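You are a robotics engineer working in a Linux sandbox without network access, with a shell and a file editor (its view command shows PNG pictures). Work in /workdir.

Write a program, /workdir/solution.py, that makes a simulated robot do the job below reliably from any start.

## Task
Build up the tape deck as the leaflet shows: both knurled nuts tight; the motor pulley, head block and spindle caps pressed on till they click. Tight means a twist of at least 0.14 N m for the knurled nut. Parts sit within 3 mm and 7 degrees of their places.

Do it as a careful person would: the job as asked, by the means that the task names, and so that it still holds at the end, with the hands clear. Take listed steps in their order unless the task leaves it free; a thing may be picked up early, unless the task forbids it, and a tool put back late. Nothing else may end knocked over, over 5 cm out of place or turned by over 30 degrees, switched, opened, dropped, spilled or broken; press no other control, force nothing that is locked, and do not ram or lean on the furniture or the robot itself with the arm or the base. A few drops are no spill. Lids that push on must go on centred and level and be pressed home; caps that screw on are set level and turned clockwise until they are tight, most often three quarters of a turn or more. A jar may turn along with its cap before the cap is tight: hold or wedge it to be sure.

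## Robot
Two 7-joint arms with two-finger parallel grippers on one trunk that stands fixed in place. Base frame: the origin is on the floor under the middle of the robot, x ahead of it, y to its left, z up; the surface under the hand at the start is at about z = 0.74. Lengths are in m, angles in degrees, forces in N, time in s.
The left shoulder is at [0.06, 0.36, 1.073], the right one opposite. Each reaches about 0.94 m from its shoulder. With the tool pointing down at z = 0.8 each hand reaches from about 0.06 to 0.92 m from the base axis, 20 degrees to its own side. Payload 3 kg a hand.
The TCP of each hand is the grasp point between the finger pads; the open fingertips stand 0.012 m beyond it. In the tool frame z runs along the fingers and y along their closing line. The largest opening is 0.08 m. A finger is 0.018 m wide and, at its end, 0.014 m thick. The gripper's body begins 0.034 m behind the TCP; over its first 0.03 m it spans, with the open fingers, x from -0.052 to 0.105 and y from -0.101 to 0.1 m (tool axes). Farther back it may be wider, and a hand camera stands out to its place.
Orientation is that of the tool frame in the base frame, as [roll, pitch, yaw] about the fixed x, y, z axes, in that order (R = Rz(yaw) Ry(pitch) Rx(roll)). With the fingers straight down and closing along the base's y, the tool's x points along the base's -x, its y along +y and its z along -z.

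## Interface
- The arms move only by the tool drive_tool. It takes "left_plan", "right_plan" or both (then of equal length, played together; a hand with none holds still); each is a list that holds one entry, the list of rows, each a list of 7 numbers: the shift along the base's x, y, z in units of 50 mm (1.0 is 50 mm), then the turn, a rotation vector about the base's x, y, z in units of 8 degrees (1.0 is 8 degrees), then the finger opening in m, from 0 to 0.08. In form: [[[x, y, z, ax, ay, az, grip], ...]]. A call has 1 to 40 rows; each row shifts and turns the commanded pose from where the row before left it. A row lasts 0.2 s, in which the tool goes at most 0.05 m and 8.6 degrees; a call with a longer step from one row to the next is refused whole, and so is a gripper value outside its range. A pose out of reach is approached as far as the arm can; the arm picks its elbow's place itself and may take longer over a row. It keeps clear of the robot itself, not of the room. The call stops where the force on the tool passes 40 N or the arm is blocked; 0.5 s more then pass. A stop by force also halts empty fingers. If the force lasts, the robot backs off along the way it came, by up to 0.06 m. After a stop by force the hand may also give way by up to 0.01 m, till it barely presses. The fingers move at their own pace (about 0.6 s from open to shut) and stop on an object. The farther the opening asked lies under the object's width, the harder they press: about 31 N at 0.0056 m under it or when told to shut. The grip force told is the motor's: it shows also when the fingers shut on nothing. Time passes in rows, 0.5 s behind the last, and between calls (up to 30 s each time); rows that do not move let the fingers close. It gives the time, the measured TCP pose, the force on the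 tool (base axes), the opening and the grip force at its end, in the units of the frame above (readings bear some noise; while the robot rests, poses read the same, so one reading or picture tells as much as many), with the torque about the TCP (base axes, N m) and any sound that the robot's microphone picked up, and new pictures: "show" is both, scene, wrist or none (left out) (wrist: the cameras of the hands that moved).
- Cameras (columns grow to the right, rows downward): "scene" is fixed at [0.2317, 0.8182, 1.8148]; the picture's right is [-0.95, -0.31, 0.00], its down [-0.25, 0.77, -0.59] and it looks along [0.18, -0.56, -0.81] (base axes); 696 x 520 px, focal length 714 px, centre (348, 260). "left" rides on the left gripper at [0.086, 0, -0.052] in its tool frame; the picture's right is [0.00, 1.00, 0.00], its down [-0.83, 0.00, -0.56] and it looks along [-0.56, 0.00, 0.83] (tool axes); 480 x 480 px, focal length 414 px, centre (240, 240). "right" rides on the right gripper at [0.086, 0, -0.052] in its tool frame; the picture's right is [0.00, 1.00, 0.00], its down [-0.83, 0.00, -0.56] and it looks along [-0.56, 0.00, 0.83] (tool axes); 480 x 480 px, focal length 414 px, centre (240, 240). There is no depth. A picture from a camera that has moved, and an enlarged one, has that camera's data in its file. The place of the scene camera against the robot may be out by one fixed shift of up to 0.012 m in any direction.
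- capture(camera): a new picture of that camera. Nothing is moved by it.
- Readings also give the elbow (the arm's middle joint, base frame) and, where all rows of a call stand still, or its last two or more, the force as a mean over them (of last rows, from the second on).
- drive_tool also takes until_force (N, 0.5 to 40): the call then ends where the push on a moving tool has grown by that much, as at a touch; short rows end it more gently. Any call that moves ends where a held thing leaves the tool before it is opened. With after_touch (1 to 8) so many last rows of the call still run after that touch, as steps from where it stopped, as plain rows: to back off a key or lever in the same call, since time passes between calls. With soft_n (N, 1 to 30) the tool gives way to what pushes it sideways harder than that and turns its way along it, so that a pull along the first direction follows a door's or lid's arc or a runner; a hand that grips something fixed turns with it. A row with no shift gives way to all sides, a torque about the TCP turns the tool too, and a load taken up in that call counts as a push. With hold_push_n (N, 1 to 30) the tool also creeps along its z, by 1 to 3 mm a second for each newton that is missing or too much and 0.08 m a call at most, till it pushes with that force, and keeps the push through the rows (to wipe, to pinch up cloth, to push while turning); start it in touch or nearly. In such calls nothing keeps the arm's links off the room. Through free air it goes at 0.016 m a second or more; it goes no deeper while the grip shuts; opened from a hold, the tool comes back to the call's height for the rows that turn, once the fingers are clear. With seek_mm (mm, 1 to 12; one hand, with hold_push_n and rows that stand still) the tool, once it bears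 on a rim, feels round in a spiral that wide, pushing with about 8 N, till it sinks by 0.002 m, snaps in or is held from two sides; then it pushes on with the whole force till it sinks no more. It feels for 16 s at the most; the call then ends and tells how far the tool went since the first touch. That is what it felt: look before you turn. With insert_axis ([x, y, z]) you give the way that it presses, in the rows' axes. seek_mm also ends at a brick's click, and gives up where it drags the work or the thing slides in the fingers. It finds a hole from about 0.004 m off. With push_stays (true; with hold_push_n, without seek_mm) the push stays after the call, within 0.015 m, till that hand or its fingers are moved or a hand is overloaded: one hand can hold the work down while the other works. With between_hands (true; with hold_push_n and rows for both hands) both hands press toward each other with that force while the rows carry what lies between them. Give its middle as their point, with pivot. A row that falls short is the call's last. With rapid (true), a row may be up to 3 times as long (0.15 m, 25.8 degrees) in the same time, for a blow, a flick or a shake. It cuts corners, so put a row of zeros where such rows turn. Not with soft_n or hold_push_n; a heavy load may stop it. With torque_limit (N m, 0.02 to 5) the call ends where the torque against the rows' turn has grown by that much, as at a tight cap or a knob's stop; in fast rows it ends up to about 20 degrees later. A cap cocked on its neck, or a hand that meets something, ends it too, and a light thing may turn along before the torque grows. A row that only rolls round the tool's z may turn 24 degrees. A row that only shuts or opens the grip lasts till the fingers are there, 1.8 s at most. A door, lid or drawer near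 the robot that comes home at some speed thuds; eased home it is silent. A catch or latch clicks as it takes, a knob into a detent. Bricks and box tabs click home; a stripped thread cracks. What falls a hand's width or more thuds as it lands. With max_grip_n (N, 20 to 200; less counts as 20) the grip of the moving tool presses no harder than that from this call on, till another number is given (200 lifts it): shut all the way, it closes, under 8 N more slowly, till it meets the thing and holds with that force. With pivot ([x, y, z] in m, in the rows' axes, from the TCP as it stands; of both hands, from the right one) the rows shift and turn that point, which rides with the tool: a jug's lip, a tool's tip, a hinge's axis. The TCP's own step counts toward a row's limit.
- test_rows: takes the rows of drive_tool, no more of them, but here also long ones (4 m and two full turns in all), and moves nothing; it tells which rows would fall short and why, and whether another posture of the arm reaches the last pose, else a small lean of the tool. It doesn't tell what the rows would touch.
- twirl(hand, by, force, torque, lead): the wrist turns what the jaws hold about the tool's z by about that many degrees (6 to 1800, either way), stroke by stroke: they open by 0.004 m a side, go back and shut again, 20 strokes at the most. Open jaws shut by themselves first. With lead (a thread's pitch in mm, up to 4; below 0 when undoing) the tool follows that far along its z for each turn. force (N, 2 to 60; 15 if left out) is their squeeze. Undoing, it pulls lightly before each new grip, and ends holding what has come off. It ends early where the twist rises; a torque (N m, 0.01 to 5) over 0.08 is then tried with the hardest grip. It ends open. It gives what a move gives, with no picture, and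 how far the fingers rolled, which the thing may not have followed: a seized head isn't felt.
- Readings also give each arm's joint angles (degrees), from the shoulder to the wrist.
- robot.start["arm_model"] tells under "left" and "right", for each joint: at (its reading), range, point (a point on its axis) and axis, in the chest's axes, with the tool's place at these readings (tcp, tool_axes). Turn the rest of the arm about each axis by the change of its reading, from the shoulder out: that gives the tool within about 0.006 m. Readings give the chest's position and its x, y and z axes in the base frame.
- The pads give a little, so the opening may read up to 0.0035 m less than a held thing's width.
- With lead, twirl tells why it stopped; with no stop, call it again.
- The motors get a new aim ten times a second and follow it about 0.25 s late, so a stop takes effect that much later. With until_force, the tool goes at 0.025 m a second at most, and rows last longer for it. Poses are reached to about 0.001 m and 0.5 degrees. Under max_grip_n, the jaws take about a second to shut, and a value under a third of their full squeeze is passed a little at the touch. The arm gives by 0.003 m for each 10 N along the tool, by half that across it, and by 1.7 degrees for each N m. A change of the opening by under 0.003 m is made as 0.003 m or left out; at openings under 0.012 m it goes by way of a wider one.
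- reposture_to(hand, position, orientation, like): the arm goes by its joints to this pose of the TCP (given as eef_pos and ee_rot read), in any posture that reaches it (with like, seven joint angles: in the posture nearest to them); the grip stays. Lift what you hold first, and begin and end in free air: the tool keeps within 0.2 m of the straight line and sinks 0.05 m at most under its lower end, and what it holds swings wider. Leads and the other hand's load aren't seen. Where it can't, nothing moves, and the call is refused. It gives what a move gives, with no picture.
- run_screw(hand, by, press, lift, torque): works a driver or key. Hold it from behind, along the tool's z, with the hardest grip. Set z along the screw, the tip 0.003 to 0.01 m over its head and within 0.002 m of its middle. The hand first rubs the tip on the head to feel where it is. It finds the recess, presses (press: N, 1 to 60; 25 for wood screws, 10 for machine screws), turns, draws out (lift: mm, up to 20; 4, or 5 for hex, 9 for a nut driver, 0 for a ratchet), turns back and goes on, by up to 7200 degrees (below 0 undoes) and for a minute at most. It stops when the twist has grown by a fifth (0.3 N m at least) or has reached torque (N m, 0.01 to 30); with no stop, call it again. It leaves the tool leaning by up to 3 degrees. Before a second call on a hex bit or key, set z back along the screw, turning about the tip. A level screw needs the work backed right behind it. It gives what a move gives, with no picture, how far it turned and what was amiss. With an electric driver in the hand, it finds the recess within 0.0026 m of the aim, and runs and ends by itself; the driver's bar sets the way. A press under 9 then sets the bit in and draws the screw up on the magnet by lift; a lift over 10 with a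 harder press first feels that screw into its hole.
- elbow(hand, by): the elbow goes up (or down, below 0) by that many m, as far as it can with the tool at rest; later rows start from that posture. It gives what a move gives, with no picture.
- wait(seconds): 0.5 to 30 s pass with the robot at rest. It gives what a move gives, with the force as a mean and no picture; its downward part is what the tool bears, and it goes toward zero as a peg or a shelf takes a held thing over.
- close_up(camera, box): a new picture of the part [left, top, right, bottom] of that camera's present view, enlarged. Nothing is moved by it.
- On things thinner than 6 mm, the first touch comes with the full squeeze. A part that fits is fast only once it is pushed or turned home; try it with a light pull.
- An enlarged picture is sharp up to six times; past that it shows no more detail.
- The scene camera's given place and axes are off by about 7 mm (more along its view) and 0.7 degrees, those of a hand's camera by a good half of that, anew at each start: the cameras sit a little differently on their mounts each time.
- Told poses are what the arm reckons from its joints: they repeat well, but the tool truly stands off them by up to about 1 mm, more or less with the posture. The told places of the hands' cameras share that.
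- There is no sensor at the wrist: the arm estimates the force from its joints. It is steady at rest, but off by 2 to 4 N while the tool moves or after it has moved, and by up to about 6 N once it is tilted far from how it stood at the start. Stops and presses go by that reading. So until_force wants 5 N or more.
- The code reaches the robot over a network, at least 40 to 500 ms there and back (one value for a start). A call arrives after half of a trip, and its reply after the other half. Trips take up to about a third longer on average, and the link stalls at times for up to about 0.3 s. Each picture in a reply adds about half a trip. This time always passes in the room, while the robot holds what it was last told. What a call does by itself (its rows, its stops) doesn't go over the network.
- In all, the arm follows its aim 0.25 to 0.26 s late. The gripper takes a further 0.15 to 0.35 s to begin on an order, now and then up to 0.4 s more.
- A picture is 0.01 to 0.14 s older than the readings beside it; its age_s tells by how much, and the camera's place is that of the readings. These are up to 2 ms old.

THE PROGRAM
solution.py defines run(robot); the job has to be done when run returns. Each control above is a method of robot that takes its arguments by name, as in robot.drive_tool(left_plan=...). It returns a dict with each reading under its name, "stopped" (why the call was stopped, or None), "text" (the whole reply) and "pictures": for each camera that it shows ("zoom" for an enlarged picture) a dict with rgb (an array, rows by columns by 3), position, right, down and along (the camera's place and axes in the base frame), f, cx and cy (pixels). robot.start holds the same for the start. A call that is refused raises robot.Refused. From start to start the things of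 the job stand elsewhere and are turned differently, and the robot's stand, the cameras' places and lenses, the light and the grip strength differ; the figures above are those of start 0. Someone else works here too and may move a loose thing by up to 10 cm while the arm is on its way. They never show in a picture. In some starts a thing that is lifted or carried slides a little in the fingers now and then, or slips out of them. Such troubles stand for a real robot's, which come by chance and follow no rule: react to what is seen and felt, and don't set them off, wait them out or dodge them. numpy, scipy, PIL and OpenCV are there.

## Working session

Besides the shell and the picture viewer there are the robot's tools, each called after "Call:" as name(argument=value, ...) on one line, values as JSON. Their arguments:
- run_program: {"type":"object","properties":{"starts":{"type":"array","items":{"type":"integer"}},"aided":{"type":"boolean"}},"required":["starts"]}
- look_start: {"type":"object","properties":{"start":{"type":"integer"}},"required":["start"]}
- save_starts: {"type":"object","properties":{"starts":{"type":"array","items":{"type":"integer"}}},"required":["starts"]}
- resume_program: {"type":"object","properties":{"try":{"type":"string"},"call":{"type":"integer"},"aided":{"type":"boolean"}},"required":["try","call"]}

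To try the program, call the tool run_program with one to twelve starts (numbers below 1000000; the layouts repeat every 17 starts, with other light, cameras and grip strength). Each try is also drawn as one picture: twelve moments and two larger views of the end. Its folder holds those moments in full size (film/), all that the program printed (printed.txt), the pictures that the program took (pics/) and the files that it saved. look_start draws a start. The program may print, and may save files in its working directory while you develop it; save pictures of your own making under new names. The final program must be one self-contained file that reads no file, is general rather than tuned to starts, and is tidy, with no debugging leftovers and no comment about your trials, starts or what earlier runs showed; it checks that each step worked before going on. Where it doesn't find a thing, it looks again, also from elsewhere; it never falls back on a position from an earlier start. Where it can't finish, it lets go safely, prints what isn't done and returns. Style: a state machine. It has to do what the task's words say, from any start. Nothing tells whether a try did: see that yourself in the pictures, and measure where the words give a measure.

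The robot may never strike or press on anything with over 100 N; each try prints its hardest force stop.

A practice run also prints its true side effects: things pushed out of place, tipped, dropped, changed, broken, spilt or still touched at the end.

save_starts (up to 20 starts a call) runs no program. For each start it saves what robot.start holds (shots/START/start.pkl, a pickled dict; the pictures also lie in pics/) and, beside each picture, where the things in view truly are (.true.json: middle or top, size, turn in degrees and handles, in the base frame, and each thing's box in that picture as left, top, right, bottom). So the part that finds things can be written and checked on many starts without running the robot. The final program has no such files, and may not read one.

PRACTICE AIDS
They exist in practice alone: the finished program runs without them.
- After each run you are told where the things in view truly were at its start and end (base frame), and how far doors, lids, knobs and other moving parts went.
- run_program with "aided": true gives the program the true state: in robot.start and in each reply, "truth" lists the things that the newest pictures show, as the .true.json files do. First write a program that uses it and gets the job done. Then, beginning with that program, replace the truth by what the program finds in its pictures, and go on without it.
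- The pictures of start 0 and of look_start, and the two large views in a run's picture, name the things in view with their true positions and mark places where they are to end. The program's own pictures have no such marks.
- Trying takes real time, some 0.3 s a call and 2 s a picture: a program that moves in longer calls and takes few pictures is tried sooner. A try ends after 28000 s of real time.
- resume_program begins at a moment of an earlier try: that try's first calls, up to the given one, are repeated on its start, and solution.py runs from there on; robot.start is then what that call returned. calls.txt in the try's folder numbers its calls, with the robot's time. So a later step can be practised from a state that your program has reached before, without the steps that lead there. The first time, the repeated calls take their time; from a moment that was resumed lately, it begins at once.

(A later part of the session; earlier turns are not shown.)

```bash
cd /workdir && cat src/i_plan.py; cat e_drop.py; cat devhooks.py; cat mkexp.py
```

```text
# ---------------------------------------------------------------- planning how to hold things

LEANS = np.arange(-35, 56, 5) * DEG
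RELEASE_LEANS = np.arange(-35, 56, 2.5) * DEG
RELEASE_UPS = np.c_[np.sin(RELEASE_LEANS), 0 * RELEASE_LEANS, -np.cos(RELEASE_LEANS)]   # in the tool frame
HAND_BOTTOM = np.minimum((finger_points(0) @ RELEASE_UPS.T).min(0) - TIP_ROOM - 0.3 * MM,
                         (BODY_POINTS @ RELEASE_UPS.T).min(0) - BODY_ROOM - 1 * MM)
PAD_SPOTS = np.array(list(product((0, -3, 3, -5.5, 5.5), (0,), (2, 5, 7.5, 9.5)))) * MM
MOST_DROP = 4.5 * MM
LEAST_LEEWAY = 0.7 * MM
ASKEW = 12 * DEG    # a part that sits more askew in the fingers is set down and taken anew
THIN = 6 * MM       # so is one that hangs by a pin thinner than this


class Manner(Enum):
    """Ways to take a part, the best first."""
    IN_LINE = auto()    # by a grip, with the fingers along its axis, so that it can go straight to its seat
    LEANING = auto()    # by a grip, at any lean, to stand it up or to move it
    LOOSE = auto()      # across it anyhow, to get it out of a tight place


@dataclass(eq=False)
class Hold:
    """A pose of the hand about a part of that width, with the opening to come or to leave by."""
    tool: np.ndarray
    held: np.ndarray            # the part's pose in the tool frame
    width: float
    opening: float
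    value: float
    play: float = 0.0           # by how much the part may get narrower, as it swings in the fingers
    then: np.ndarray = None     # the hand's pose for taking the part anew
    arm: Arm = None


def count_alike(tool, others, reach):
    return sum(np.abs(tool[:3, :3] - other[:3, :3]).max() < 0.3 and np.linalg.norm((tool - other)[:2, 3]) < reach
               for other in others)


def safety(leeway):
    return np.interp(leeway / MM, (0, 2, 4, 8), (-2, 1, 2, 2.3))


def progress(kind, tilt):
    """How near a part is to standing upright, once it is let go at this tilt."""
    return np.interp(tilt, np.r_[np.array([0, 0.4, 0.7, 1]) * kind.topple, np.array([90, 112, 125, 180]) * DEG],
                     (10, 9.2, 7.2, 3, 4.5, 3.2, 0, 0.5))


def release_values(kind, rotation, places):
    """For a part held so, at each release lean: its progress, and how far the hand reaches below it."""
    drop = np.maximum((kind.points @ rotation.T @ RELEASE_UPS.T).min(0) + places @ RELEASE_UPS.T - HAND_BOTTOM, 0)
    gain = progress(kind, kind.tilt(RELEASE_UPS @ rotation[:, 2])) - 0.35 * drop / MM
    return np.where(drop < MOST_DROP, gain, -np.inf), drop


def facing(kind, pose, up):
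    """Of the two poses that a reversible part has, the one whose top is up."""
    if kind.reversible and pose[:3, 2] @ up < 0:
        return pose @ frame(turn(np.pi * X), kind.height * Z)
    return pose


def closing_lines(rotation, grip):
    """The nearly level directions in which the fingers can shut on a grip of a part turned so."""
    if grip.across is not None:
        lines = [rotation @ grip.across]
    elif abs(rotation[2, 2]) > np.cos(8 * DEG):
        lines = [rotation @ turn(angle * Z) @ X for angle in np.arange(0, 180, 15) * DEG]
    else:
        lines = [unit(np.cross(rotation[:, 2], Z))]
    return [sign * line for line in lines for sign in (1, -1) if abs(line[2]) < np.sin(14 * DEG)]


def loose_grips(kind, rotation):
    """Grips straight across a part that is turned so, from all sides, the narrowest first."""
    grips = []
    for yaw in np.arange(0, 180, 15) * DEG:
        across, along = turn(yaw * Z)[:2] @ rotation
        extent = (kind.points - kind.middle) @ across
        middle = kind.middle + across * (extent.max() + extent.min()) / 2
        grips.append(Grip(np.ptp(extent), middle - 3.5 * MM * along, middle + 3.5 * MM * along, across))
    return sorted((grip for grip in grips if grip.width < OPEN), key=lambda grip: grip.width)


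def places_in_hand(kind, grip, rotation, lean):
    """Where the part's origin may lie in the tool frame when it is turned so, and how well it is held.

    The fingers, coming down at that lean, have to get past the part's wider portions.
    """
    line, points = grip.line @ rotation.T, kind.points @ rotation.T
    places = (PAD_SPOTS - line[1::max(3, len(line) // 9), None]).reshape(-1, 3)
    places = places[np.unique(np.rint(places / (1.5 * MM)), axis=0, return_index=True)[1]]
    x, _, z = np.moveaxis(line + places[:, None], -1, 0)
    on_pad = (np.abs(x) < 8 * MM) * np.interp(z / MM, (-6, -5, 8, 11.5), (0, 1, 1, 0.5), right=0)
    length = on_pad.sum(1)
    off_middle = np.abs((x * on_pad).sum(1)) / np.maximum(length, 1)
    off_balance = np.abs((rotation @ kind.middle + places)[:, 0])
    x, y, z = np.moveaxis(points + places[:, None], -1, 0)
    wider, depth = np.abs(y) - grip.width / 2, 13.2 * MM - z
    swept = depth * np.tan(lean) / 2 * (wider > 2.5 * MM)
    snags = ((wider > 0.6 * MM) & (depth > 0) & (np.abs(x - swept) < 10.5 * MM + np.abs(swept))
             | (np.abs(x) < 25 * MM) & (z < -29 * MM)).any(1)
    good = (length >= 4) & ~snags
    return places[good], (0.2 * np.minimum(length, 10) - (0.1 * off_middle + 0.015 * off_balance) / MM)[good]


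def find_grasps(part, space, manner):
    """Holds that the hand has room for."""
    kind, grasps, in_line = part.kind, [], manner is Manner.IN_LINE
    pose = facing(kind, part.pose, Z)
    bottom = min(apply(pose, kind.points)[:, 2].min(), space.height(part.middle))
    grips = [grip for grip in kind.grips if grip.width > THIN or not in_line]
    for rank, grip in enumerate(loose_grips(kind, pose[:3, :3]) if manner is Manner.LOOSE else grips):
        play = grip.width / 2 * (manner is Manner.LOOSE)
        for line in closing_lines(pose[:3, :3], grip):
            yaw = np.arctan2(-line[0], line[1])
            roll = turn_between(turn(yaw * Z) @ Y, line)
            axis = (roll @ turn(yaw * Z)).T @ pose[:3, 2]
            for lean in [np.arctan2(axis[0], axis[2])] if in_line else LEANS:
                if abs(lean) > LEANS[-1] or in_line and abs(axis[1]) > 0.1:
                    continue
                rotation = roll @ tool_rotation(yaw, lean)
                in_hand = rotation.T @ pose[:3, :3]
                places, values = places_in_hand(kind, grip, in_hand, lean)
                values = values - 0.3 * abs(lean) - 0.3 * rank
                if not in_line:
                    values = values + release_values(kind, in_hand, places)[0].max(1)
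                points = pose[:3, 3] - places @ rotation.T
                tips = points[:, 2] + (finger_points(grip.width) @ rotation[2]).min() - bottom
                usable = np.isfinite(values) & (tips > 0)
                if not usable.any():
                    continue
                tools = np.array([frame(rotation, point) for point in points[usable]])
                openings, leeway = space.best_openings(tools, grip.width, np.array([7, 5, 3.5, 2]) * MM)
                values = (values + 0.15 * np.minimum(tips, 4 * MM) / MM)[usable] + safety(leeway)
                grasps += [Hold(tools[i], facing(kind, invert(tools[i]) @ pose, -Z), grip.width, openings[i],
                                values[i], play) for i in np.argsort(-values)[:3]
                           if leeway[i] > LEAST_LEEWAY and openings[i] <= OPEN]
    return grasps


class Planner:
    """Plans the holds for one part on its way to one seat."""

    def __init__(self, bench, arms, part, seat, failed):
        self.bench, self.arms, self.part, self.seat, self.failed = bench, arms, part, seat, failed
        self.space = bench.space(without=part)
        self.seat_space = bench.space(without=part, near=bench.seat_pose(seat)[:3, 3])

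    def best_for(self, arm, holds, count=1):
        """The best of the holds that this arm reaches, its strain and earlier failures counted in."""
        chosen = []
        for hold in sorted(holds, key=lambda hold: -hold.value):
            if len(chosen) >= count and hold.value <= chosen[count - 1].value:
                break
            cost = 1.5 * arm.joints.strain(hold.tool, self.space) + 0.5 * arm.distance(hold.tool[:3, 3])
            if hold.then is not None and np.isfinite(cost):
                cost += min(3, *(other.joints.strain(hold.then, self.space) for other in self.arms))
            cost += 1.5 * count_alike(hold.tool, self.failed, 25 * MM)
            if np.isfinite(cost) and not count_alike(hold.tool, arm.dead_ends, 50 * MM):
                chosen = sorted([*chosen, replace(hold, arm=arm, value=hold.value - cost)],
                                key=lambda hold: -hold.value)
        return chosen[:count]

    def pick(self):
        """A hold with which the part can go straight to its seat, else one to set it down better."""
        near = self.bench.space(without=self.part, near=self.part.middle)
        for manner in Manner:
            sequel, count = (self.fit, 10) if manner is Manner.IN_LINE else (self.rest, 4)
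            grasps = find_grasps(self.part, near, manner)
            pairs = [(grasp, sequel(grasp)) for arm in self.arms for grasp in self.best_for(arm, grasps, count)]
            if any(following for _, following in pairs):
                return max((pair for pair in pairs if pair[1]), key=lambda pair: pair[0].value + 0.7 * pair[1].value)[0]
        raise Setback(f"no hand can take the {self.part.kind.name} where it lies")

    def onto(self, grasp, pose, spins, space):
        """The hold that brings the part, grasped so, to a pose turned by one of the spins; or None."""
        tools = [pose @ frame(turn(spin * DEG * Z)) @ invert(grasp.held) for spin in spins]
        openings, leeway = space.best_openings(tools, grasp.width, np.array([5, 3.5, 2]) * MM)
        holds = [replace(grasp, tool=tool, opening=opening, value=safety(room) - 0.1 * abs(wrap(
            split_rotation(tool[:3, :3])[1] - grasp.arm.heading(tool[:3, 3]))))
            for tool, opening, room in zip(tools, openings, leeway) if room > LEAST_LEEWAY]
        return next(iter(self.best_for(grasp.arm, holds)), None)

    def fit(self, grasp):
        """The hold that puts the part, grasped so, on the seat; or None."""
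        if angle_between(grasp.held[:3, 2], -Z) > ASKEW or grasp.width < THIN or grasp.play:
            return None
        spins = range(0, 360, 10 if self.seat.kind.round else 360)
        return self.onto(grasp, self.bench.seat_pose(self.seat), spins, self.seat_space)

    @cached_property
    def spots(self):
        """Free level places between and on the boards, and how well each suits the next pick."""
        bench, radius = self.bench, self.part.kind.radius
        corners = np.vstack([apply(pose, np.array(list(product((-135, 135), (-65, 65), (0,)))) * MM)
                             for _, pose in bench.boards])[:, :2]
        points = Grid(corners.min(0), corners.max(0), 15 * MM).points(0).reshape(-1, 3)
        points = points[Delaunay(corners).find_simplex(points[:, :2]) >= 0]
        points[:, 2] = self.space.height(points)
        around = [self.space.height(points + (radius + 14 * MM) * turn(angle * Z) @ X)
                  for angle in np.arange(8) * np.pi / 4]
        room = self.space.gap(points + 2 * MM * Z) - radius
        seat = bench.seat_pose(self.seat)[:3, 3]
        awkward = np.min([np.maximum(np.abs(np.linalg.norm((points - arm.joints.shoulder)[:, :2], axis=1)
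                                            - 0.54) - 0.14, 0) + max(arm.distance(seat) - 0.74, 0) * 2
                          for arm in self.arms], 0)
        values = (np.minimum(room, 35 * MM) / (25 * MM) - awkward / (30 * MM)
                  + np.minimum(self.space.gap(points + 45 * MM * Z), 0.11) / 0.07
                  - np.linalg.norm(points - self.part.middle, axis=1))
        good = ((np.abs(around - points[:, 2]) < MM).all(0) & (room > 14 * MM)
                & (points[:, 2] < bench.table + (BOARD_TOP + 1) * MM))
        best = np.flatnonzero(good)[np.argsort(-values[good])[:70]]
        return points[best], values[best]

    def rest(self, grasp):
        """The hold that sets the part, grasped so, down on a free place as upright as can be; or None."""
        kind, held, (spots, spot_values), holds = self.part.kind, grasp.held, self.spots, []
        if kind is PLATE and np.linalg.norm((self.part.pose - self.bench.plate_home)[:3, 3]) > 15 * MM:
            return self.onto(grasp, self.bench.plate_home, (0, 180), self.space)
        (gains,), (drops,) = release_values(kind, held[:3, :3], held[None, :3, 3])
        opening = min(grasp.width + 12 * MM, OPEN)
        for i, yaw in product(np.argsort(-gains)[:3], np.arange(0, 360, 30) * DEG):
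            if not np.isfinite(gains[i]) or not len(spots):
                break
            rotation = tool_rotation(yaw, RELEASE_LEANS[i])
            offset = rotation @ apply(held, kind.middle)
            offset[2] = (apply(held, kind.points) @ rotation[2]).min() - drops[i]
            tools = np.array([frame(rotation, spot - offset) for spot in spots])
            leeway = np.minimum(self.space.body_room(tools), self.space.finger_room(tools, opening))
            values = gains[i] + spot_values + np.minimum(leeway, 15 * MM) / (15 * MM)
            values -= 2 * (np.abs(rotation - grasp.tool[:3, :3]).max() < 0.6 and not kind.round)
            top, thens = rotation @ held[:3, 2], [None] * len(spots)
            if kind.tilt(top[2]) > kind.topple:
                righting = tool_rotation(np.arctan2(-top[1], -top[0]), -22 * DEG)
                thens = [frame(righting, spot + 16 * MM * Z) for spot in spots]
                values += np.interp(self.space.body_room(thens), (0, 15 * MM), (-3, 0))
            holds += [replace(grasp, tool=tool, opening=opening, value=value, then=then)
                      for tool, value, then, room in zip(tools, values, thens, leeway) if room > 5 * MM]
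        return next(iter(self.best_for(grasp.arm, holds)), None)

    def lookouts(self, arm, place, count):
        """Tool poses from which the camera sees a place from different sides."""
        heading, blockers = arm.heading(place), self.bench.blockers(without=self.part)
        above = arm.joints.shoulder + np.clip(arm.distance(place), 0.37, 0.73) * turn(heading * Z) @ X
        above[2] = max(place[2] + 0.13, TRAVEL_HEIGHTS[0] + 0.01)
        around = place + 7 * MM * np.array([Z, X, Y, -X, -Y])
        tools, shown = [], []
        for yaw in heading + np.arange(-150, 151, 30) * DEG:
            for tool in (frame(tool_rotation(yaw), above + rise * Z) for rise in (0, 0.04, 0.08)):
                view = arm.lens.taken_from(tool)
                share = view.open_to(around, blockers).mean()
                if (view.inside(view.project(around)[0], 40).all() and share > 0.5
                        and self.space.body_room([shifted(tool, -15 * MM * Z)])[0] > 12 * MM
                        and arm.joints.strain(tool, self.space) < 1.2):
                    tools.append(tool)
                    shown.append(share)
                    break
        chosen = []
        while tools and len(chosen) < count:
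            apart = [min((angle_between(tool[:3, 0], other[:3, 0]) for other in chosen), default=0) for tool in tools]
            effort = [angle_between(tool[:3, 0], (chosen or [arm.aim])[-1][:3, 0]) for tool in tools]
            best = int(np.argmax(np.minimum(apart, 90 * DEG) - 0.3 * np.array(effort) + 4 * np.array(shown)))
            chosen.append(tools.pop(best))
            del shown[best]
        return chosen
def run(robot):
    _ROBOT.append(_Counter(robot)); rng = np.random.default_rng(int(abs(robot.start["pictures"]["scene"]["position"][0]) * 1e6))
    job = Job(_ROBOT[0]); st = dict(drops={}, now=False, truth={})
    MODE = open('/workdir/dropmode.txt').read().strip()
    cap = robot.capture
    def capture(**k):
        r = cap(**k)
        for t in r.get("truth") or []:
            st['truth'].setdefault(str(t.get('name')), set()).add(str(t.get('centre')) + str([t.get('yaw'), t.get('tilt')]))
        return r
    _ROBOT[0].capture = lambda **k: (_N.__setitem__(1, _N[1] + 1), capture(**k))[1]
    survey, carry, move, leave = job.survey, job.carry, Arm.move, job.leave
    def my_survey():
        st['truth'].clear()
        try: return survey()
        finally: note("  TRUTH", job.seat.kind.name, [(k, sorted(v)) for k, v in st['truth'].items() if job.seat.kind.name in k])
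    def my_carry(goal, space):
        want = (4 if job.seat.kind is PLATE else 0) if MODE == 'plate' else 1
        st['now'] = (st['drops'].get(id(job.seat), 0) < want and goal[2, 3] > 0.8 and job.grasp.width > THIN
                     and np.linalg.norm((goal - job.bench.seat_pose(job.seat))[:2, 3]) < 0.06)
        st['goal'] = goal
        try: return carry(goal, space)
        finally: st['now'] = False
    def my_move(arm, poses):
        if st['now'] and arm.load is not None and len(poses) > 4:
            st['now'] = False; st['drops'][id(job.seat)] = st['drops'].get(id(job.seat), 0) + 1
            d = np.array([np.linalg.norm((p - job.bench.deck)[:2, 3]) for p in poses])
            w = np.where(d < 0.2, 3.0, 1.0) * np.r_[0, np.maximum(np.linalg.norm(np.diff([p[:3, 3] for p in poses], axis=0), axis=1), 0.004)]
            i = int(rng.choice(len(poses), p=w / w.sum())); i = max(i - 2, 0)
            plan = arm.plan((poses + [poses[-1]] * 4)[:i + 4][:40])
            for row in plan[f"{arm.hand}_plan"][0][min(i, 36):]: row[6] = min(arm.load + 0.012, 0.08)
            arm.grip, arm.load = min(arm.load + 0.012, 0.08), None
            arm.take_in(arm.robot.drive_tool(**plan)); arm.aim = arm.measured
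            note("DROP", job.seat.kind.name, "at", arm.aim[:3, 3], "in deck", apply(invert(job.bench.deck), arm.aim[:3, 3]) * 1e3)
            job.setbacks = PATIENCE - 6
            raise Surprise("dropped on purpose")
        return move(arm, poses)
    def my_leave():
        if not job.todo or job.reviewed or job.arm.load is not None: return leave()
        seat = job.seat; note("SKIP", seat.kind.name)
        gone = [seat] + [s for s in job.todo if (seat.kind is PLATE and s.kind in (NUT, PINCH, HEAD)) or (seat.kind is REEL and s.kind is CAP and (s.place == seat.place)[:2].all())]
        st.setdefault('skipped', []).extend(gone)
        job.todo = [s for s in job.todo if s not in gone]; job.begin_seat(); job.stale = False
        return State.CHOOSE if job.todo and MODE != 'plate' else leave()
    build = job.bench.build_up
    Bench.build_up = lambda self, seats, _b=Bench.build_up: _b(self, [s for s in seats if s not in st.get('skipped', [])])
    choose = job.choose
    job.choose = lambda: leave() if not job.todo or MODE == 'plate' and not any(s.kind is PLATE for s in job.todo) else choose()
    job.survey, job.carry, Arm.move, job.leave = my_survey, my_carry, my_move, my_leave
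    global checkpoint
    ck0 = checkpoint
    def checkpoint(j, state):
        keep = {k: j.__dict__.pop(k) for k in ('survey', 'carry', 'leave', 'choose')}
        try: ck0(j, state)
        finally: j.__dict__.update(keep)
    job.run()
# dev-only hooks, inserted after the imports by build.py dev
import pickle as _pickle, os as _os, time as _time
np.set_printoptions(precision=3, suppress=True, linewidth=250, legacy='1.25')
_BLANK = np.zeros((480, 480, 3), np.uint8); _log = open('log.txt', 'a', buffering=1); _N = [0, 0]; _ROBOT = []
def _fmt(a):
    if isinstance(a, (float, np.floating)): return '%.4g' % a
    if isinstance(a, (list, tuple)): return '(' + ' '.join(map(_fmt, a)) + ')'
    return str(a)
def note(*a): _log.write(' '.join(map(_fmt, a)) + '\n')
def show(tag, view, shape, pose):
    im = view.rgb.copy(); t = trace(shape, pose, view)
    for p, n in zip(t.pixels, t.normals):
        d = np.array([n[1], -n[0]]) * 1.5
        cv2.line(im, tuple(((p - d) * 16).astype(int)), tuple(((p + d) * 16).astype(int)), (0, 255, 0), 1, cv2.LINE_AA, 4)
    _N[0] += 1; _os.makedirs('o', exist_ok=True); cv2.imwrite('o/%03d_%s.jpg' % (_N[0], tag), im[..., ::-1]); note('    pic', _N[0], tag)
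    _pickle.dump(dict(png=cv2.imencode('.png', view.rgb)[1], f=view.f, middle=view.middle, told=view.told, error=view.mount.error, opening=view.opening, pose=pose, kind=next((k.name for k in (*SMALL_KINDS, PLATE) if k.shape is shape), 'deck')), open('o/%03d.pkl' % _N[0], 'wb'))
def _named():
    return {**{k.name: k for k in (*SMALL_KINDS, PLATE)}, **{'seat%d' % i: s for i, s in enumerate(SEATS)}, 'b0': BOARDS[0], 'b1': BOARDS[1], 'DECK': DECK, 'blank': _BLANK}
class _Counter:
    def __init__(s, robot): s.r = robot; s.start = robot.start; s.Refused = robot.Refused
    def __getattr__(s, name):
        def call(**k):
            _N[1] += 1
            return getattr(s.r, name)(**k)
        return call
class _P(_pickle.Pickler):
    def persistent_id(s, o):
        if isinstance(o, _Counter): return 'robot'
        if isinstance(o, np.ndarray) and o.shape == (480, 480, 3): return 'blank'
        if isinstance(o, type) and o.__module__ == __name__: return 'class:' + o.__name__
        return s.names.get(id(o))
class _U(_pickle.Unpickler):
    def persistent_load(s, n): return _ROBOT[0] if n == 'robot' else globals()[n[6:]] if n.startswith('class:') else _named()[n]
def checkpoint(job, state):
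    _os.makedirs('ck', exist_ok=True); note('    call', _N[1], 'cpu %.0f' % _time.process_time())
    d = dict(job.__dict__); b = d['bench'] = copy(job.bench); b.assembly = None
    for a in job.arms: a.joints._postures.clear(); a.reply = {k: v for k, v in a.reply.items() if k != 'pictures'}
    p = _P(open('ck/%04d_%s.pkl' % (_N[1], state.name), 'wb')); p.names = {id(v): k for k, v in _named().items()}; p.dump(d)
def load_checkpoint(path, job):
    job.__dict__.update(_U(open(path, 'rb')).load()); job.bench.build_up([s for s in SEATS if s not in job.todo])
def run(robot):
    _ROBOT.append(_Counter(robot))
    if robot.start.get('time') == 0: return _run(_ROBOT[0])
    path = open('/workdir/resume.txt').read().strip(); job = Job.__new__(Job); load_checkpoint(path, job)
    _N[1] = int(path.split('/')[-1][:4]); job.run(State[path.split('/')[-1][5:-4]])
import sys,glob
text='\n\n\n'.join(open(f).read().strip('\n') for f in sorted(glob.glob('/workdir/src/*.py')))+'\n'
text=text.replace('def run(robot):','def _run(robot):')+'\n\n'+open('/workdir/devhooks.py').read().replace('def run(robot):','def _run2(robot):')
open('/workdir/solution.py','w').write(text+'\n\n'+open(sys.argv[1]).read())
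```

```bash
cd /workdir && cat src/a_geom.py src/c_models.py
```

```text
"""Builds up the tape deck with a two-armed robot.

The hand cameras fit models of the deck and its parts to picture edges. A state machine takes
the parts in the leaflet's order: find, stand upright if need be, pick, fit on, fasten, check.
"""
from contextlib import suppress
from copy import copy
from dataclasses import dataclass, field, replace
from enum import Enum, auto
from functools import cache, cached_property, lru_cache, partial
from itertools import islice, product

import cv2
import numpy as np
from scipy import ndimage
from scipy.spatial import Delaunay
from scipy.spatial.transform import Rotation

MM = 1e-3
DEG = np.pi / 180
X, Y, Z = np.eye(3)
HANDS = ("left", "right")


# ---------------------------------------------------------------- geometry

def unit(v):
    v = np.asarray(v, float)
    return v / np.maximum(np.linalg.norm(v, axis=-1, keepdims=True), 1e-12)


def turn(vector):
    """Rotation matrix of a rotation vector."""
    return cv2.Rodrigues(np.asarray(vector, float))[0]


def turn_vector(matrix):
    return Rotation.from_matrix(matrix).as_rotvec()


def turn_between(a, b):
    """The shortest rotation that takes direction a to direction b."""
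    axis = np.cross(a, b)
    size = np.linalg.norm(axis)
    if size < 1e-9:
        axis = unit(np.cross(a, X if abs(a[0]) < 0.9 else Y))
        return np.eye(3) if a @ b > 0 else turn(axis * np.pi)
    return turn(axis / size * np.arctan2(size, a @ b))


def angle_between(a, b):
    return float(np.arccos(np.clip(unit(a) @ unit(b), -1, 1)))


def wrap(angle):
    return (angle + np.pi) % (2 * np.pi) - np.pi


def frame(rotation=None, place=(0, 0, 0)):
    pose = np.eye(4)
    if rotation is not None:
        pose[:3, :3] = rotation
    pose[:3, 3] = place
    return pose


def invert(pose):
    return frame(pose[:3, :3].T, -pose[:3, :3].T @ pose[:3, 3])


def apply(pose, points):
    return np.asarray(points, float) @ pose[:3, :3].T + pose[:3, 3]


def shifted(pose, by):
    return frame(pose[:3, :3], pose[:3, 3] + by)


def nudged(pose, twist):
    """The pose shifted by twist[:3] and turned about its own origin by twist[3:]."""
    return frame(turn(twist[3:]) @ pose[:3, :3], pose[:3, 3] + twist[:3])


def twist_between(start, end):
    return np.r_[end[:3, 3] - start[:3, 3], turn_vector(end[:3, :3] @ start[:3, :3].T)]


def tilt_of(pose):
    return angle_between(pose[:3, 2], Z)


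def yaw_of(pose):
    return float(np.arctan2(pose[1, 0], pose[0, 0]))


def spread(low, high, step):
    """Middles of equal pieces, none longer than step, between low and high."""
    count = max(1, int(np.ceil(abs(high - low) / step - 1e-9)))
    return low + (high - low) * (np.arange(count) + 0.5) / count


# ---------------------------------------------------------------- the things, measured in mm

TABLE = 0.7407      # as the arms reckon it, which sag a little

# The camera on its nominal mount, in the tool frame.
CAMERA = frame(np.c_[Y, unit((-0.8269, 0, -0.5623)), unit((-0.5623, 0, 0.8269))], (0.086, 0, -0.052))


def finger_poses(tool, opening):
    """Frames in the middle of both gripping faces; the second finger is the first, mirrored."""
    return (tool @ frame(None, (0, opening / 2, 0)),
            tool @ frame(np.diag([1.0, -1.0, 1.0]), (0, -opening / 2, 0)))


FINGER_SHADE = Shape(1).solid((-10.5, -2, -7), (10.5, 15.5, 13)).solid((-12, 5, -40), (12, 28, -4))

# The deck's frame lies in the middle of its foot; y points to the reels.
DECK_TOP = 36.0
PINS = {  # x, y, radius and height of the post, height of the pin
    "flywheel": (22, -39, 6, 2, 28), "idler": (22, 7.2, 6, 4, 26), "motor": (22, 33.4, 7, 3, 15),
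    "stud 1": (-86, -47, 7, 22, 38), "stud 2": (86, -47, 7, 22, 38),
    "guide 1": (-113, -2, 6, 27, 48), "guide 2": (113, -2, 6, 27, 48),
    "reel 1": (-84, 53, 8, 18, 54), "reel 2": (84, 53, 8, 18, 54),
}


def pin_profile(foot, tip, radius=2.45):
    return [(radius, foot, "steel"), (radius, tip - 0.85), (radius - 0.85, tip), (0, tip)]


def deck_shape():
    shape = Shape(2.0).prism([(-125.6, -84.2), (125.6, -84.2), (125.6, 84.2), (-125.6, 84.2)],
                             DECK_TOP, DECK_TOP)
    shape.edges[:, 13] *= 0.4
    for name, (x, y, radius, post, tip) in PINS.items():
        if name.startswith("stud"):
            angles = np.arange(6) * np.pi / 3 + np.pi / 2
            shape.prism(np.c_[x + radius * np.cos(angles), y + radius * np.sin(angles)],
                        DECK_TOP, DECK_TOP + post)
            shape.tubes = np.vstack([shape.tubes, np.array(
                [x, y, 0.84 * radius, 0, DECK_TOP + 0.02, DECK_TOP + post - 0.02]) * MM])
            shape.lathe(pin_profile(post, tip), (x, y, DECK_TOP))
        else:
            shape.lathe([(radius, 0, "brass"), (radius, post, "brass")] + pin_profile(post, tip),
                        (x, y, DECK_TOP))
    for x, y in ((119.2, 76.8), (-119.2, 76.8), (119.2, -76.8), (-119.2, -76.8), (5, 50.9), (39, 50.9)):
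        shape.ring((x, y, DECK_TOP + 0.2), 2.4)
    return shape.solid((-128, -86, 0), (128, 86, DECK_TOP - 0.2))


DECK = deck_shape()


def head_block_shape():
    shape = Shape(1.2).block((-17.85, -8.85, 0), (17.85, 8.85, 21.8), 1.5, "black")
    for side, seam in ((-1, 10.9), (1, 12)):
        shape.line((-17, 8.85, seam), (17, 8.85, seam), Y, Y, weight=0.5)
        for x in (-17.85, 17.85):
            shape.line((x, -8, seam), (x, 8, seam), unit(x * X), unit(x * X), weight=0.5)
        shape.block((9 * side - 5.6, -12.95, 5.2), (9 * side + 5.6, -8, 17.2), 0.8, "steel")
        shape.ring((11 * side, 0, 0), 2.6, (0, -1), (0, -1))
    shape.loop([(-15, -7.25, 21.8), (15, -7.25, 21.8), (15, -4.05, 21.8), (-15, -4.05, 21.8)], Z)
    shape.colours[(shape.skin[:, 5] > 0.9) & (np.abs(shape.skin[:, 1] + 5.6 * MM) < 1.8 * MM)] = "yellow"
    return shape


PLATE_TOP = 5.0
PINCH_PIN, HEAD_PINS = (22, -8), ((-43, 11), (-21, 11))


def plate_shape():
    corners = [(92.2 * sx + 5.8 * np.cos(angle), 16.2 * sy + 5.8 * np.sin(angle))
               for k, (sx, sy) in enumerate(((1, 1), (-1, 1), (-1, -1), (1, -1)))
               for angle in (k + np.linspace(0, 1, 4)) * np.pi / 2]
    shape = Shape(2.0).prism(corners, 0, PLATE_TOP, upright_edges=False)
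    shape.solid((-97, -21.7, 0), (97, 21.7, PLATE_TOP))
    shape.patch((-96, -22, PLATE_TOP), (96, 22, PLATE_TOP), Z, "blue")
    for x, y, radius in ((-86, 0, 2.8), (86, 0, 2.8), (22, 8, 5.6)):
        shape.ring((x, y, PLATE_TOP), radius)
    shape.lathe(pin_profile(0, 21), (*PINCH_PIN, PLATE_TOP))
    for pin in HEAD_PINS:
        shape.lathe(pin_profile(0, 9, 1.9), (*pin, PLATE_TOP))
    return shape


@dataclass(eq=False)
class Grip:
    """Where the fingers can take a part: along a line midway between two faces."""
    width: float
    start: np.ndarray
    end: np.ndarray
    across: np.ndarray = None   # the way that the fingers shut; any, about a round part

    @cached_property
    def line(self):
        """Points on the line, one for each mm."""
        along = spread(0, 1, MM / np.linalg.norm(self.end - self.start))[:, None]
        return self.start + along * (self.end - self.start)


def grip(width, start, end, across=None):
    return Grip(width * MM, np.array(start) * MM, np.array(end) * MM, across)


@dataclass(eq=False)
class Kind:
    """A kind of part. Its frame lies in the middle of its foot as it is to stand on the deck."""
    name: str
    shape: Shape
    height: float
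    grips: tuple = ()
    topple: float = 0.0     # the tilt from which it no longer falls back onto its foot
    round: bool = True
    reversible: bool = False

    @property
    def middle(self):
        return self.height / 2 * Z

    @cached_property
    def points(self):
        return self.shape.edges[:, :3]

    @cached_property
    def radius(self):
        return float(np.linalg.norm(self.points[:, :2], axis=1).max())

    def tilt(self, upward):
        """Its tilt when its axis has this upward part."""
        return np.arccos(np.clip(np.abs(upward) if self.reversible else upward, -1, 1))


def turned_part(name, step, topple, waists, profile, reversible=False):
    """A round part. The fingers take it by a waist, (lowest z, highest z, width), or by its ends."""
    shape, height = Shape(step).lathe([(2.7, 0.9), *profile], bore=profile[-1][0]), profile[-1][1]
    grips = [grip(width, low * Z, high * Z) for low, high, width in waists]
    grips.append(grip(height, (-3.5, 0, height / 2), (3.5, 0, height / 2), Z))
    return Kind(name, shape, height * MM, tuple(grips), topple * DEG, reversible=reversible)


PULLEY = turned_part("motor pulley", 0.8, 35, ((14.5, 23.5, 12), (0.5, 13, 15.8)), [
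    (3.3, 0, "brass"), (7.4, 0), (7.9, 0.5, "brass"), (7.9, 12.9), (6.1, 14, "brass"), (6.1, 23.2),
    (5.4, 23.9, "brass"), (0, 23.9)])
FLYWHEEL = turned_part("flywheel", 1.5, 70, ((16, 45, 9.8), (0, 14, 54.6)), [
    (3.7, 0, "brass"), (27.3, 0, "brass"), (27.3, 14.2, "brass"), (21.7, 14.2, "brass"),
    (11.8, 14.2, "brass"), (4.9, 14.2, "steel"), (4.9, 28.3, "steel"), (4.9, 45), (3.9, 46, "steel"),
    (0, 46)])
IDLER = turned_part("idler wheel", 1.2, 66, ((9.5, 19.5, 13.8), (1, 8, 34.4)), [
    (3.7, 0, "steel"), (11.5, 0, "black"), (16.2, 0), (17.2, 1, "black"), (17.2, 7.8),
    (16.2, 8.8, "black"), (11.5, 8.8, "steel"), (6.9, 8.8, "steel"), (6.9, 19.5), (6.4, 20, "steel"),
    (2.6, 20)])
NUT = turned_part("knurled nut", 0.8, 33, ((5, 14, 18),), [
    (3.2, 0, "steel"), (5.6, 0, "steel"), (5.6, 5.3, "steel"), (9.3, 5.3, "steel"), (9.3, 13.4),
    (8.8, 14, "steel"), (2.75, 14)])
NUT_PITCH = 0.8 * MM
PINCH = turned_part("pinch roller", 0.9, 45, ((1, 17, 20.2),), [
    (3.7, 0), (4.6, 0, "black"), (9.4, 0), (10.1, 0.7, "black"), (10.1, 17.3), (9.4, 18, "black"),
    (4.6, 18, "brass"), (2.6, 18)], reversible=True)
GUIDE = turned_part("guide roller", 0.8, 40, ((0, 18, 15.6),), [
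    (3.5, 0, "white"), (7.85, 0, "white"), (7.85, 4.5), (6.7, 5.5, "white"), (6.7, 12.4),
    (7.85, 13.4, "white"), (7.85, 17.9, "white"), (3.35, 17.9)], reversible=True)
REEL = turned_part("reel table", 1.5, 70, ((13.5, 25.5, 13.8), (0, 12, 49.2)), [
    (3.7, 0, "white"), (24.1, 0), (24.7, 0.6, "white"), (24.7, 11.5), (24.15, 12, "white"),
    (22.75, 12.4, "green"), (10.75, 12.4, "white"), (6.9, 12, "white"), (6.9, 25.3), (6.4, 25.8, "white"),
    (2.75, 25.8)])
CAP = turned_part("spindle cap", 0.8, 40, ((0, 13, 15),), [
    (3.5, 0, "red"), (7.55, 0, "red"), (7.55, 9.2, "red"), (7.55, 12.8, "red"), (4.05, 15.9, "red"), (0, 15.9)])
HEAD = Kind("head block", head_block_shape(), 21.8 * MM,
            (grip(36, 2 * Z, 20 * Z, X), grip(21.9, (0, -1.95, 5.5), (0, -1.95, 16), Y)), 37 * DEG, False)
PLATE = Kind("head plate", plate_shape(), PLATE_TOP * MM,
             (grip(44, (-45, 0, 2.5), (45, 0, 2.5), Y), grip(4.9, (*PINCH_PIN, 7), (*PINCH_PIN, 25))), 70 * DEG, False)
SMALL_KINDS = (PULLEY, FLYWHEEL, IDLER, NUT, PINCH, GUIDE, REEL, CAP, HEAD)


@dataclass(eq=False)
class Seat:
    """A part's place on the deck."""
    kind: Kind
    place: np.ndarray       # of its foot, in the deck's frame
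    rise: float             # how far above that it is clear of the pins
    rest: float             # how far above that it rests till it is pressed or screwed on
    clicks: bool = False
    screws: bool = False


def seat(kind, at, height, rise, rest=0.0, **fastening):
    return Seat(kind, np.array([*at[:2], DECK_TOP + height]) * MM, rise * MM, rest * MM, **fastening)


SEATS = (  # in the leaflet's order
    seat(PULLEY, PINS["motor"], 3, 12, 2, clicks=True), seat(FLYWHEEL, PINS["flywheel"], 2, 26),
    seat(IDLER, PINS["idler"], 4, 22), seat(PLATE, (0, -47), 22, 26),
    *(seat(NUT, PINS[name], 27, 11, 5, screws=True) for name in ("stud 1", "stud 2")),
    seat(PINCH, (22, -55), 27, 21), seat(HEAD, (-32, -36), 27, 9, 1, clicks=True),
    *(seat(GUIDE, PINS[name], 27, 21) for name in ("guide 1", "guide 2")),
    *(seat(REEL, PINS[name], 18, 36) for name in ("reel 1", "reel 2")),
    *(seat(CAP, PINS[name], 44, 10, 1.5, clicks=True) for name in ("reel 1", "reel 2")),
)


def board_shape(pegs, bars=()):
    shape = Shape(3.0).block((-155, -85, 0), (155, 85, BOARD_TOP), colour="wood")
    shape.step = 1.0
    for peg in pegs:
        shape.lathe([(1.8, 0, "wood"), (1.8, 7, "wood"), (0, 7)], (*peg, BOARD_TOP))
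    for x in bars:
        shape.block((x - 5, 0, BOARD_TOP), (x + 5, 70, BOARD_TOP + 12), colour="wood")
    return shape


BOARD_TOP = 10.0
PLAIN_BOARD = board_shape(())
BOARDS = (board_shape([(-45, -45), (10, -45), (65, -45), (120, -45), (135, 35)]),
          board_shape([(-115, -45), (-55, -45), (110, -45)], (-60, 60)))


def leaflet_shape():
    """The leaflet's frame lies in the middle of its foot line; its printed face looks along -x."""
    shape = Shape(4.0)
    heights = [*range(0, 130, 10), *range(130, 313, 26)]
    for low, high in zip(heights, heights[1:]):
        shape.solid((0.5, -212, low - 0.2), (90, 212, high))
    for height, half_width in ((0, 210), (7, 203), (93, 203)):
        shape.line((0, -half_width, height), (0, half_width, height), -X, -X)
    for y in (-210, -203, 203, 210):
        shape.line((0, y, 0), (0, y, 200), -X, -X)
    return shape


LEAFLET, LEAFLET_LEAN = leaflet_shape(), frame(turn(32 * DEG * Y))

# Till the bench is known, the hands stay above this.
UNSEEN = Shape(1).solid((200, -700, 0), (760, 700, 150)).solid((760, -700, 0), (1200, 700, 280))

# Well beside the boards other things may stand; the hands stay above them.
CLUTTER = Shape(1).solid((-350, 235, 0), (450, 600, 90))

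# Ranges of log(red / green), log(green / blue) and brightness under the lights that occur.
COLOURS = {
    "black": ((0.03, 0.32), (0.03, 0.34), (0, 95)), "blue": ((-0.8, 0.05), (-0.6, -0.03), (20, 255)),
    "brass": ((0.12, 0.6), (0.58, 2.0), (20, 255)), "green": ((-0.4, -0.02), (0.2, 0.5), (40, 200)),
    "red": ((0.55, 3.0), (-0.1, 0.7), (15, 255)), "steel": ((-0.06, 0.25), (-0.06, 0.31), (50, 255)),
    "white": ((-0.06, 0.24), (-0.06, 0.32), (110, 255)), "yellow": ((0.0, 0.22), (0.42, 1.5), (90, 255)),
    "wood": ((0.15, 0.45), (0.28, 0.7), (60, 255)),
}
```

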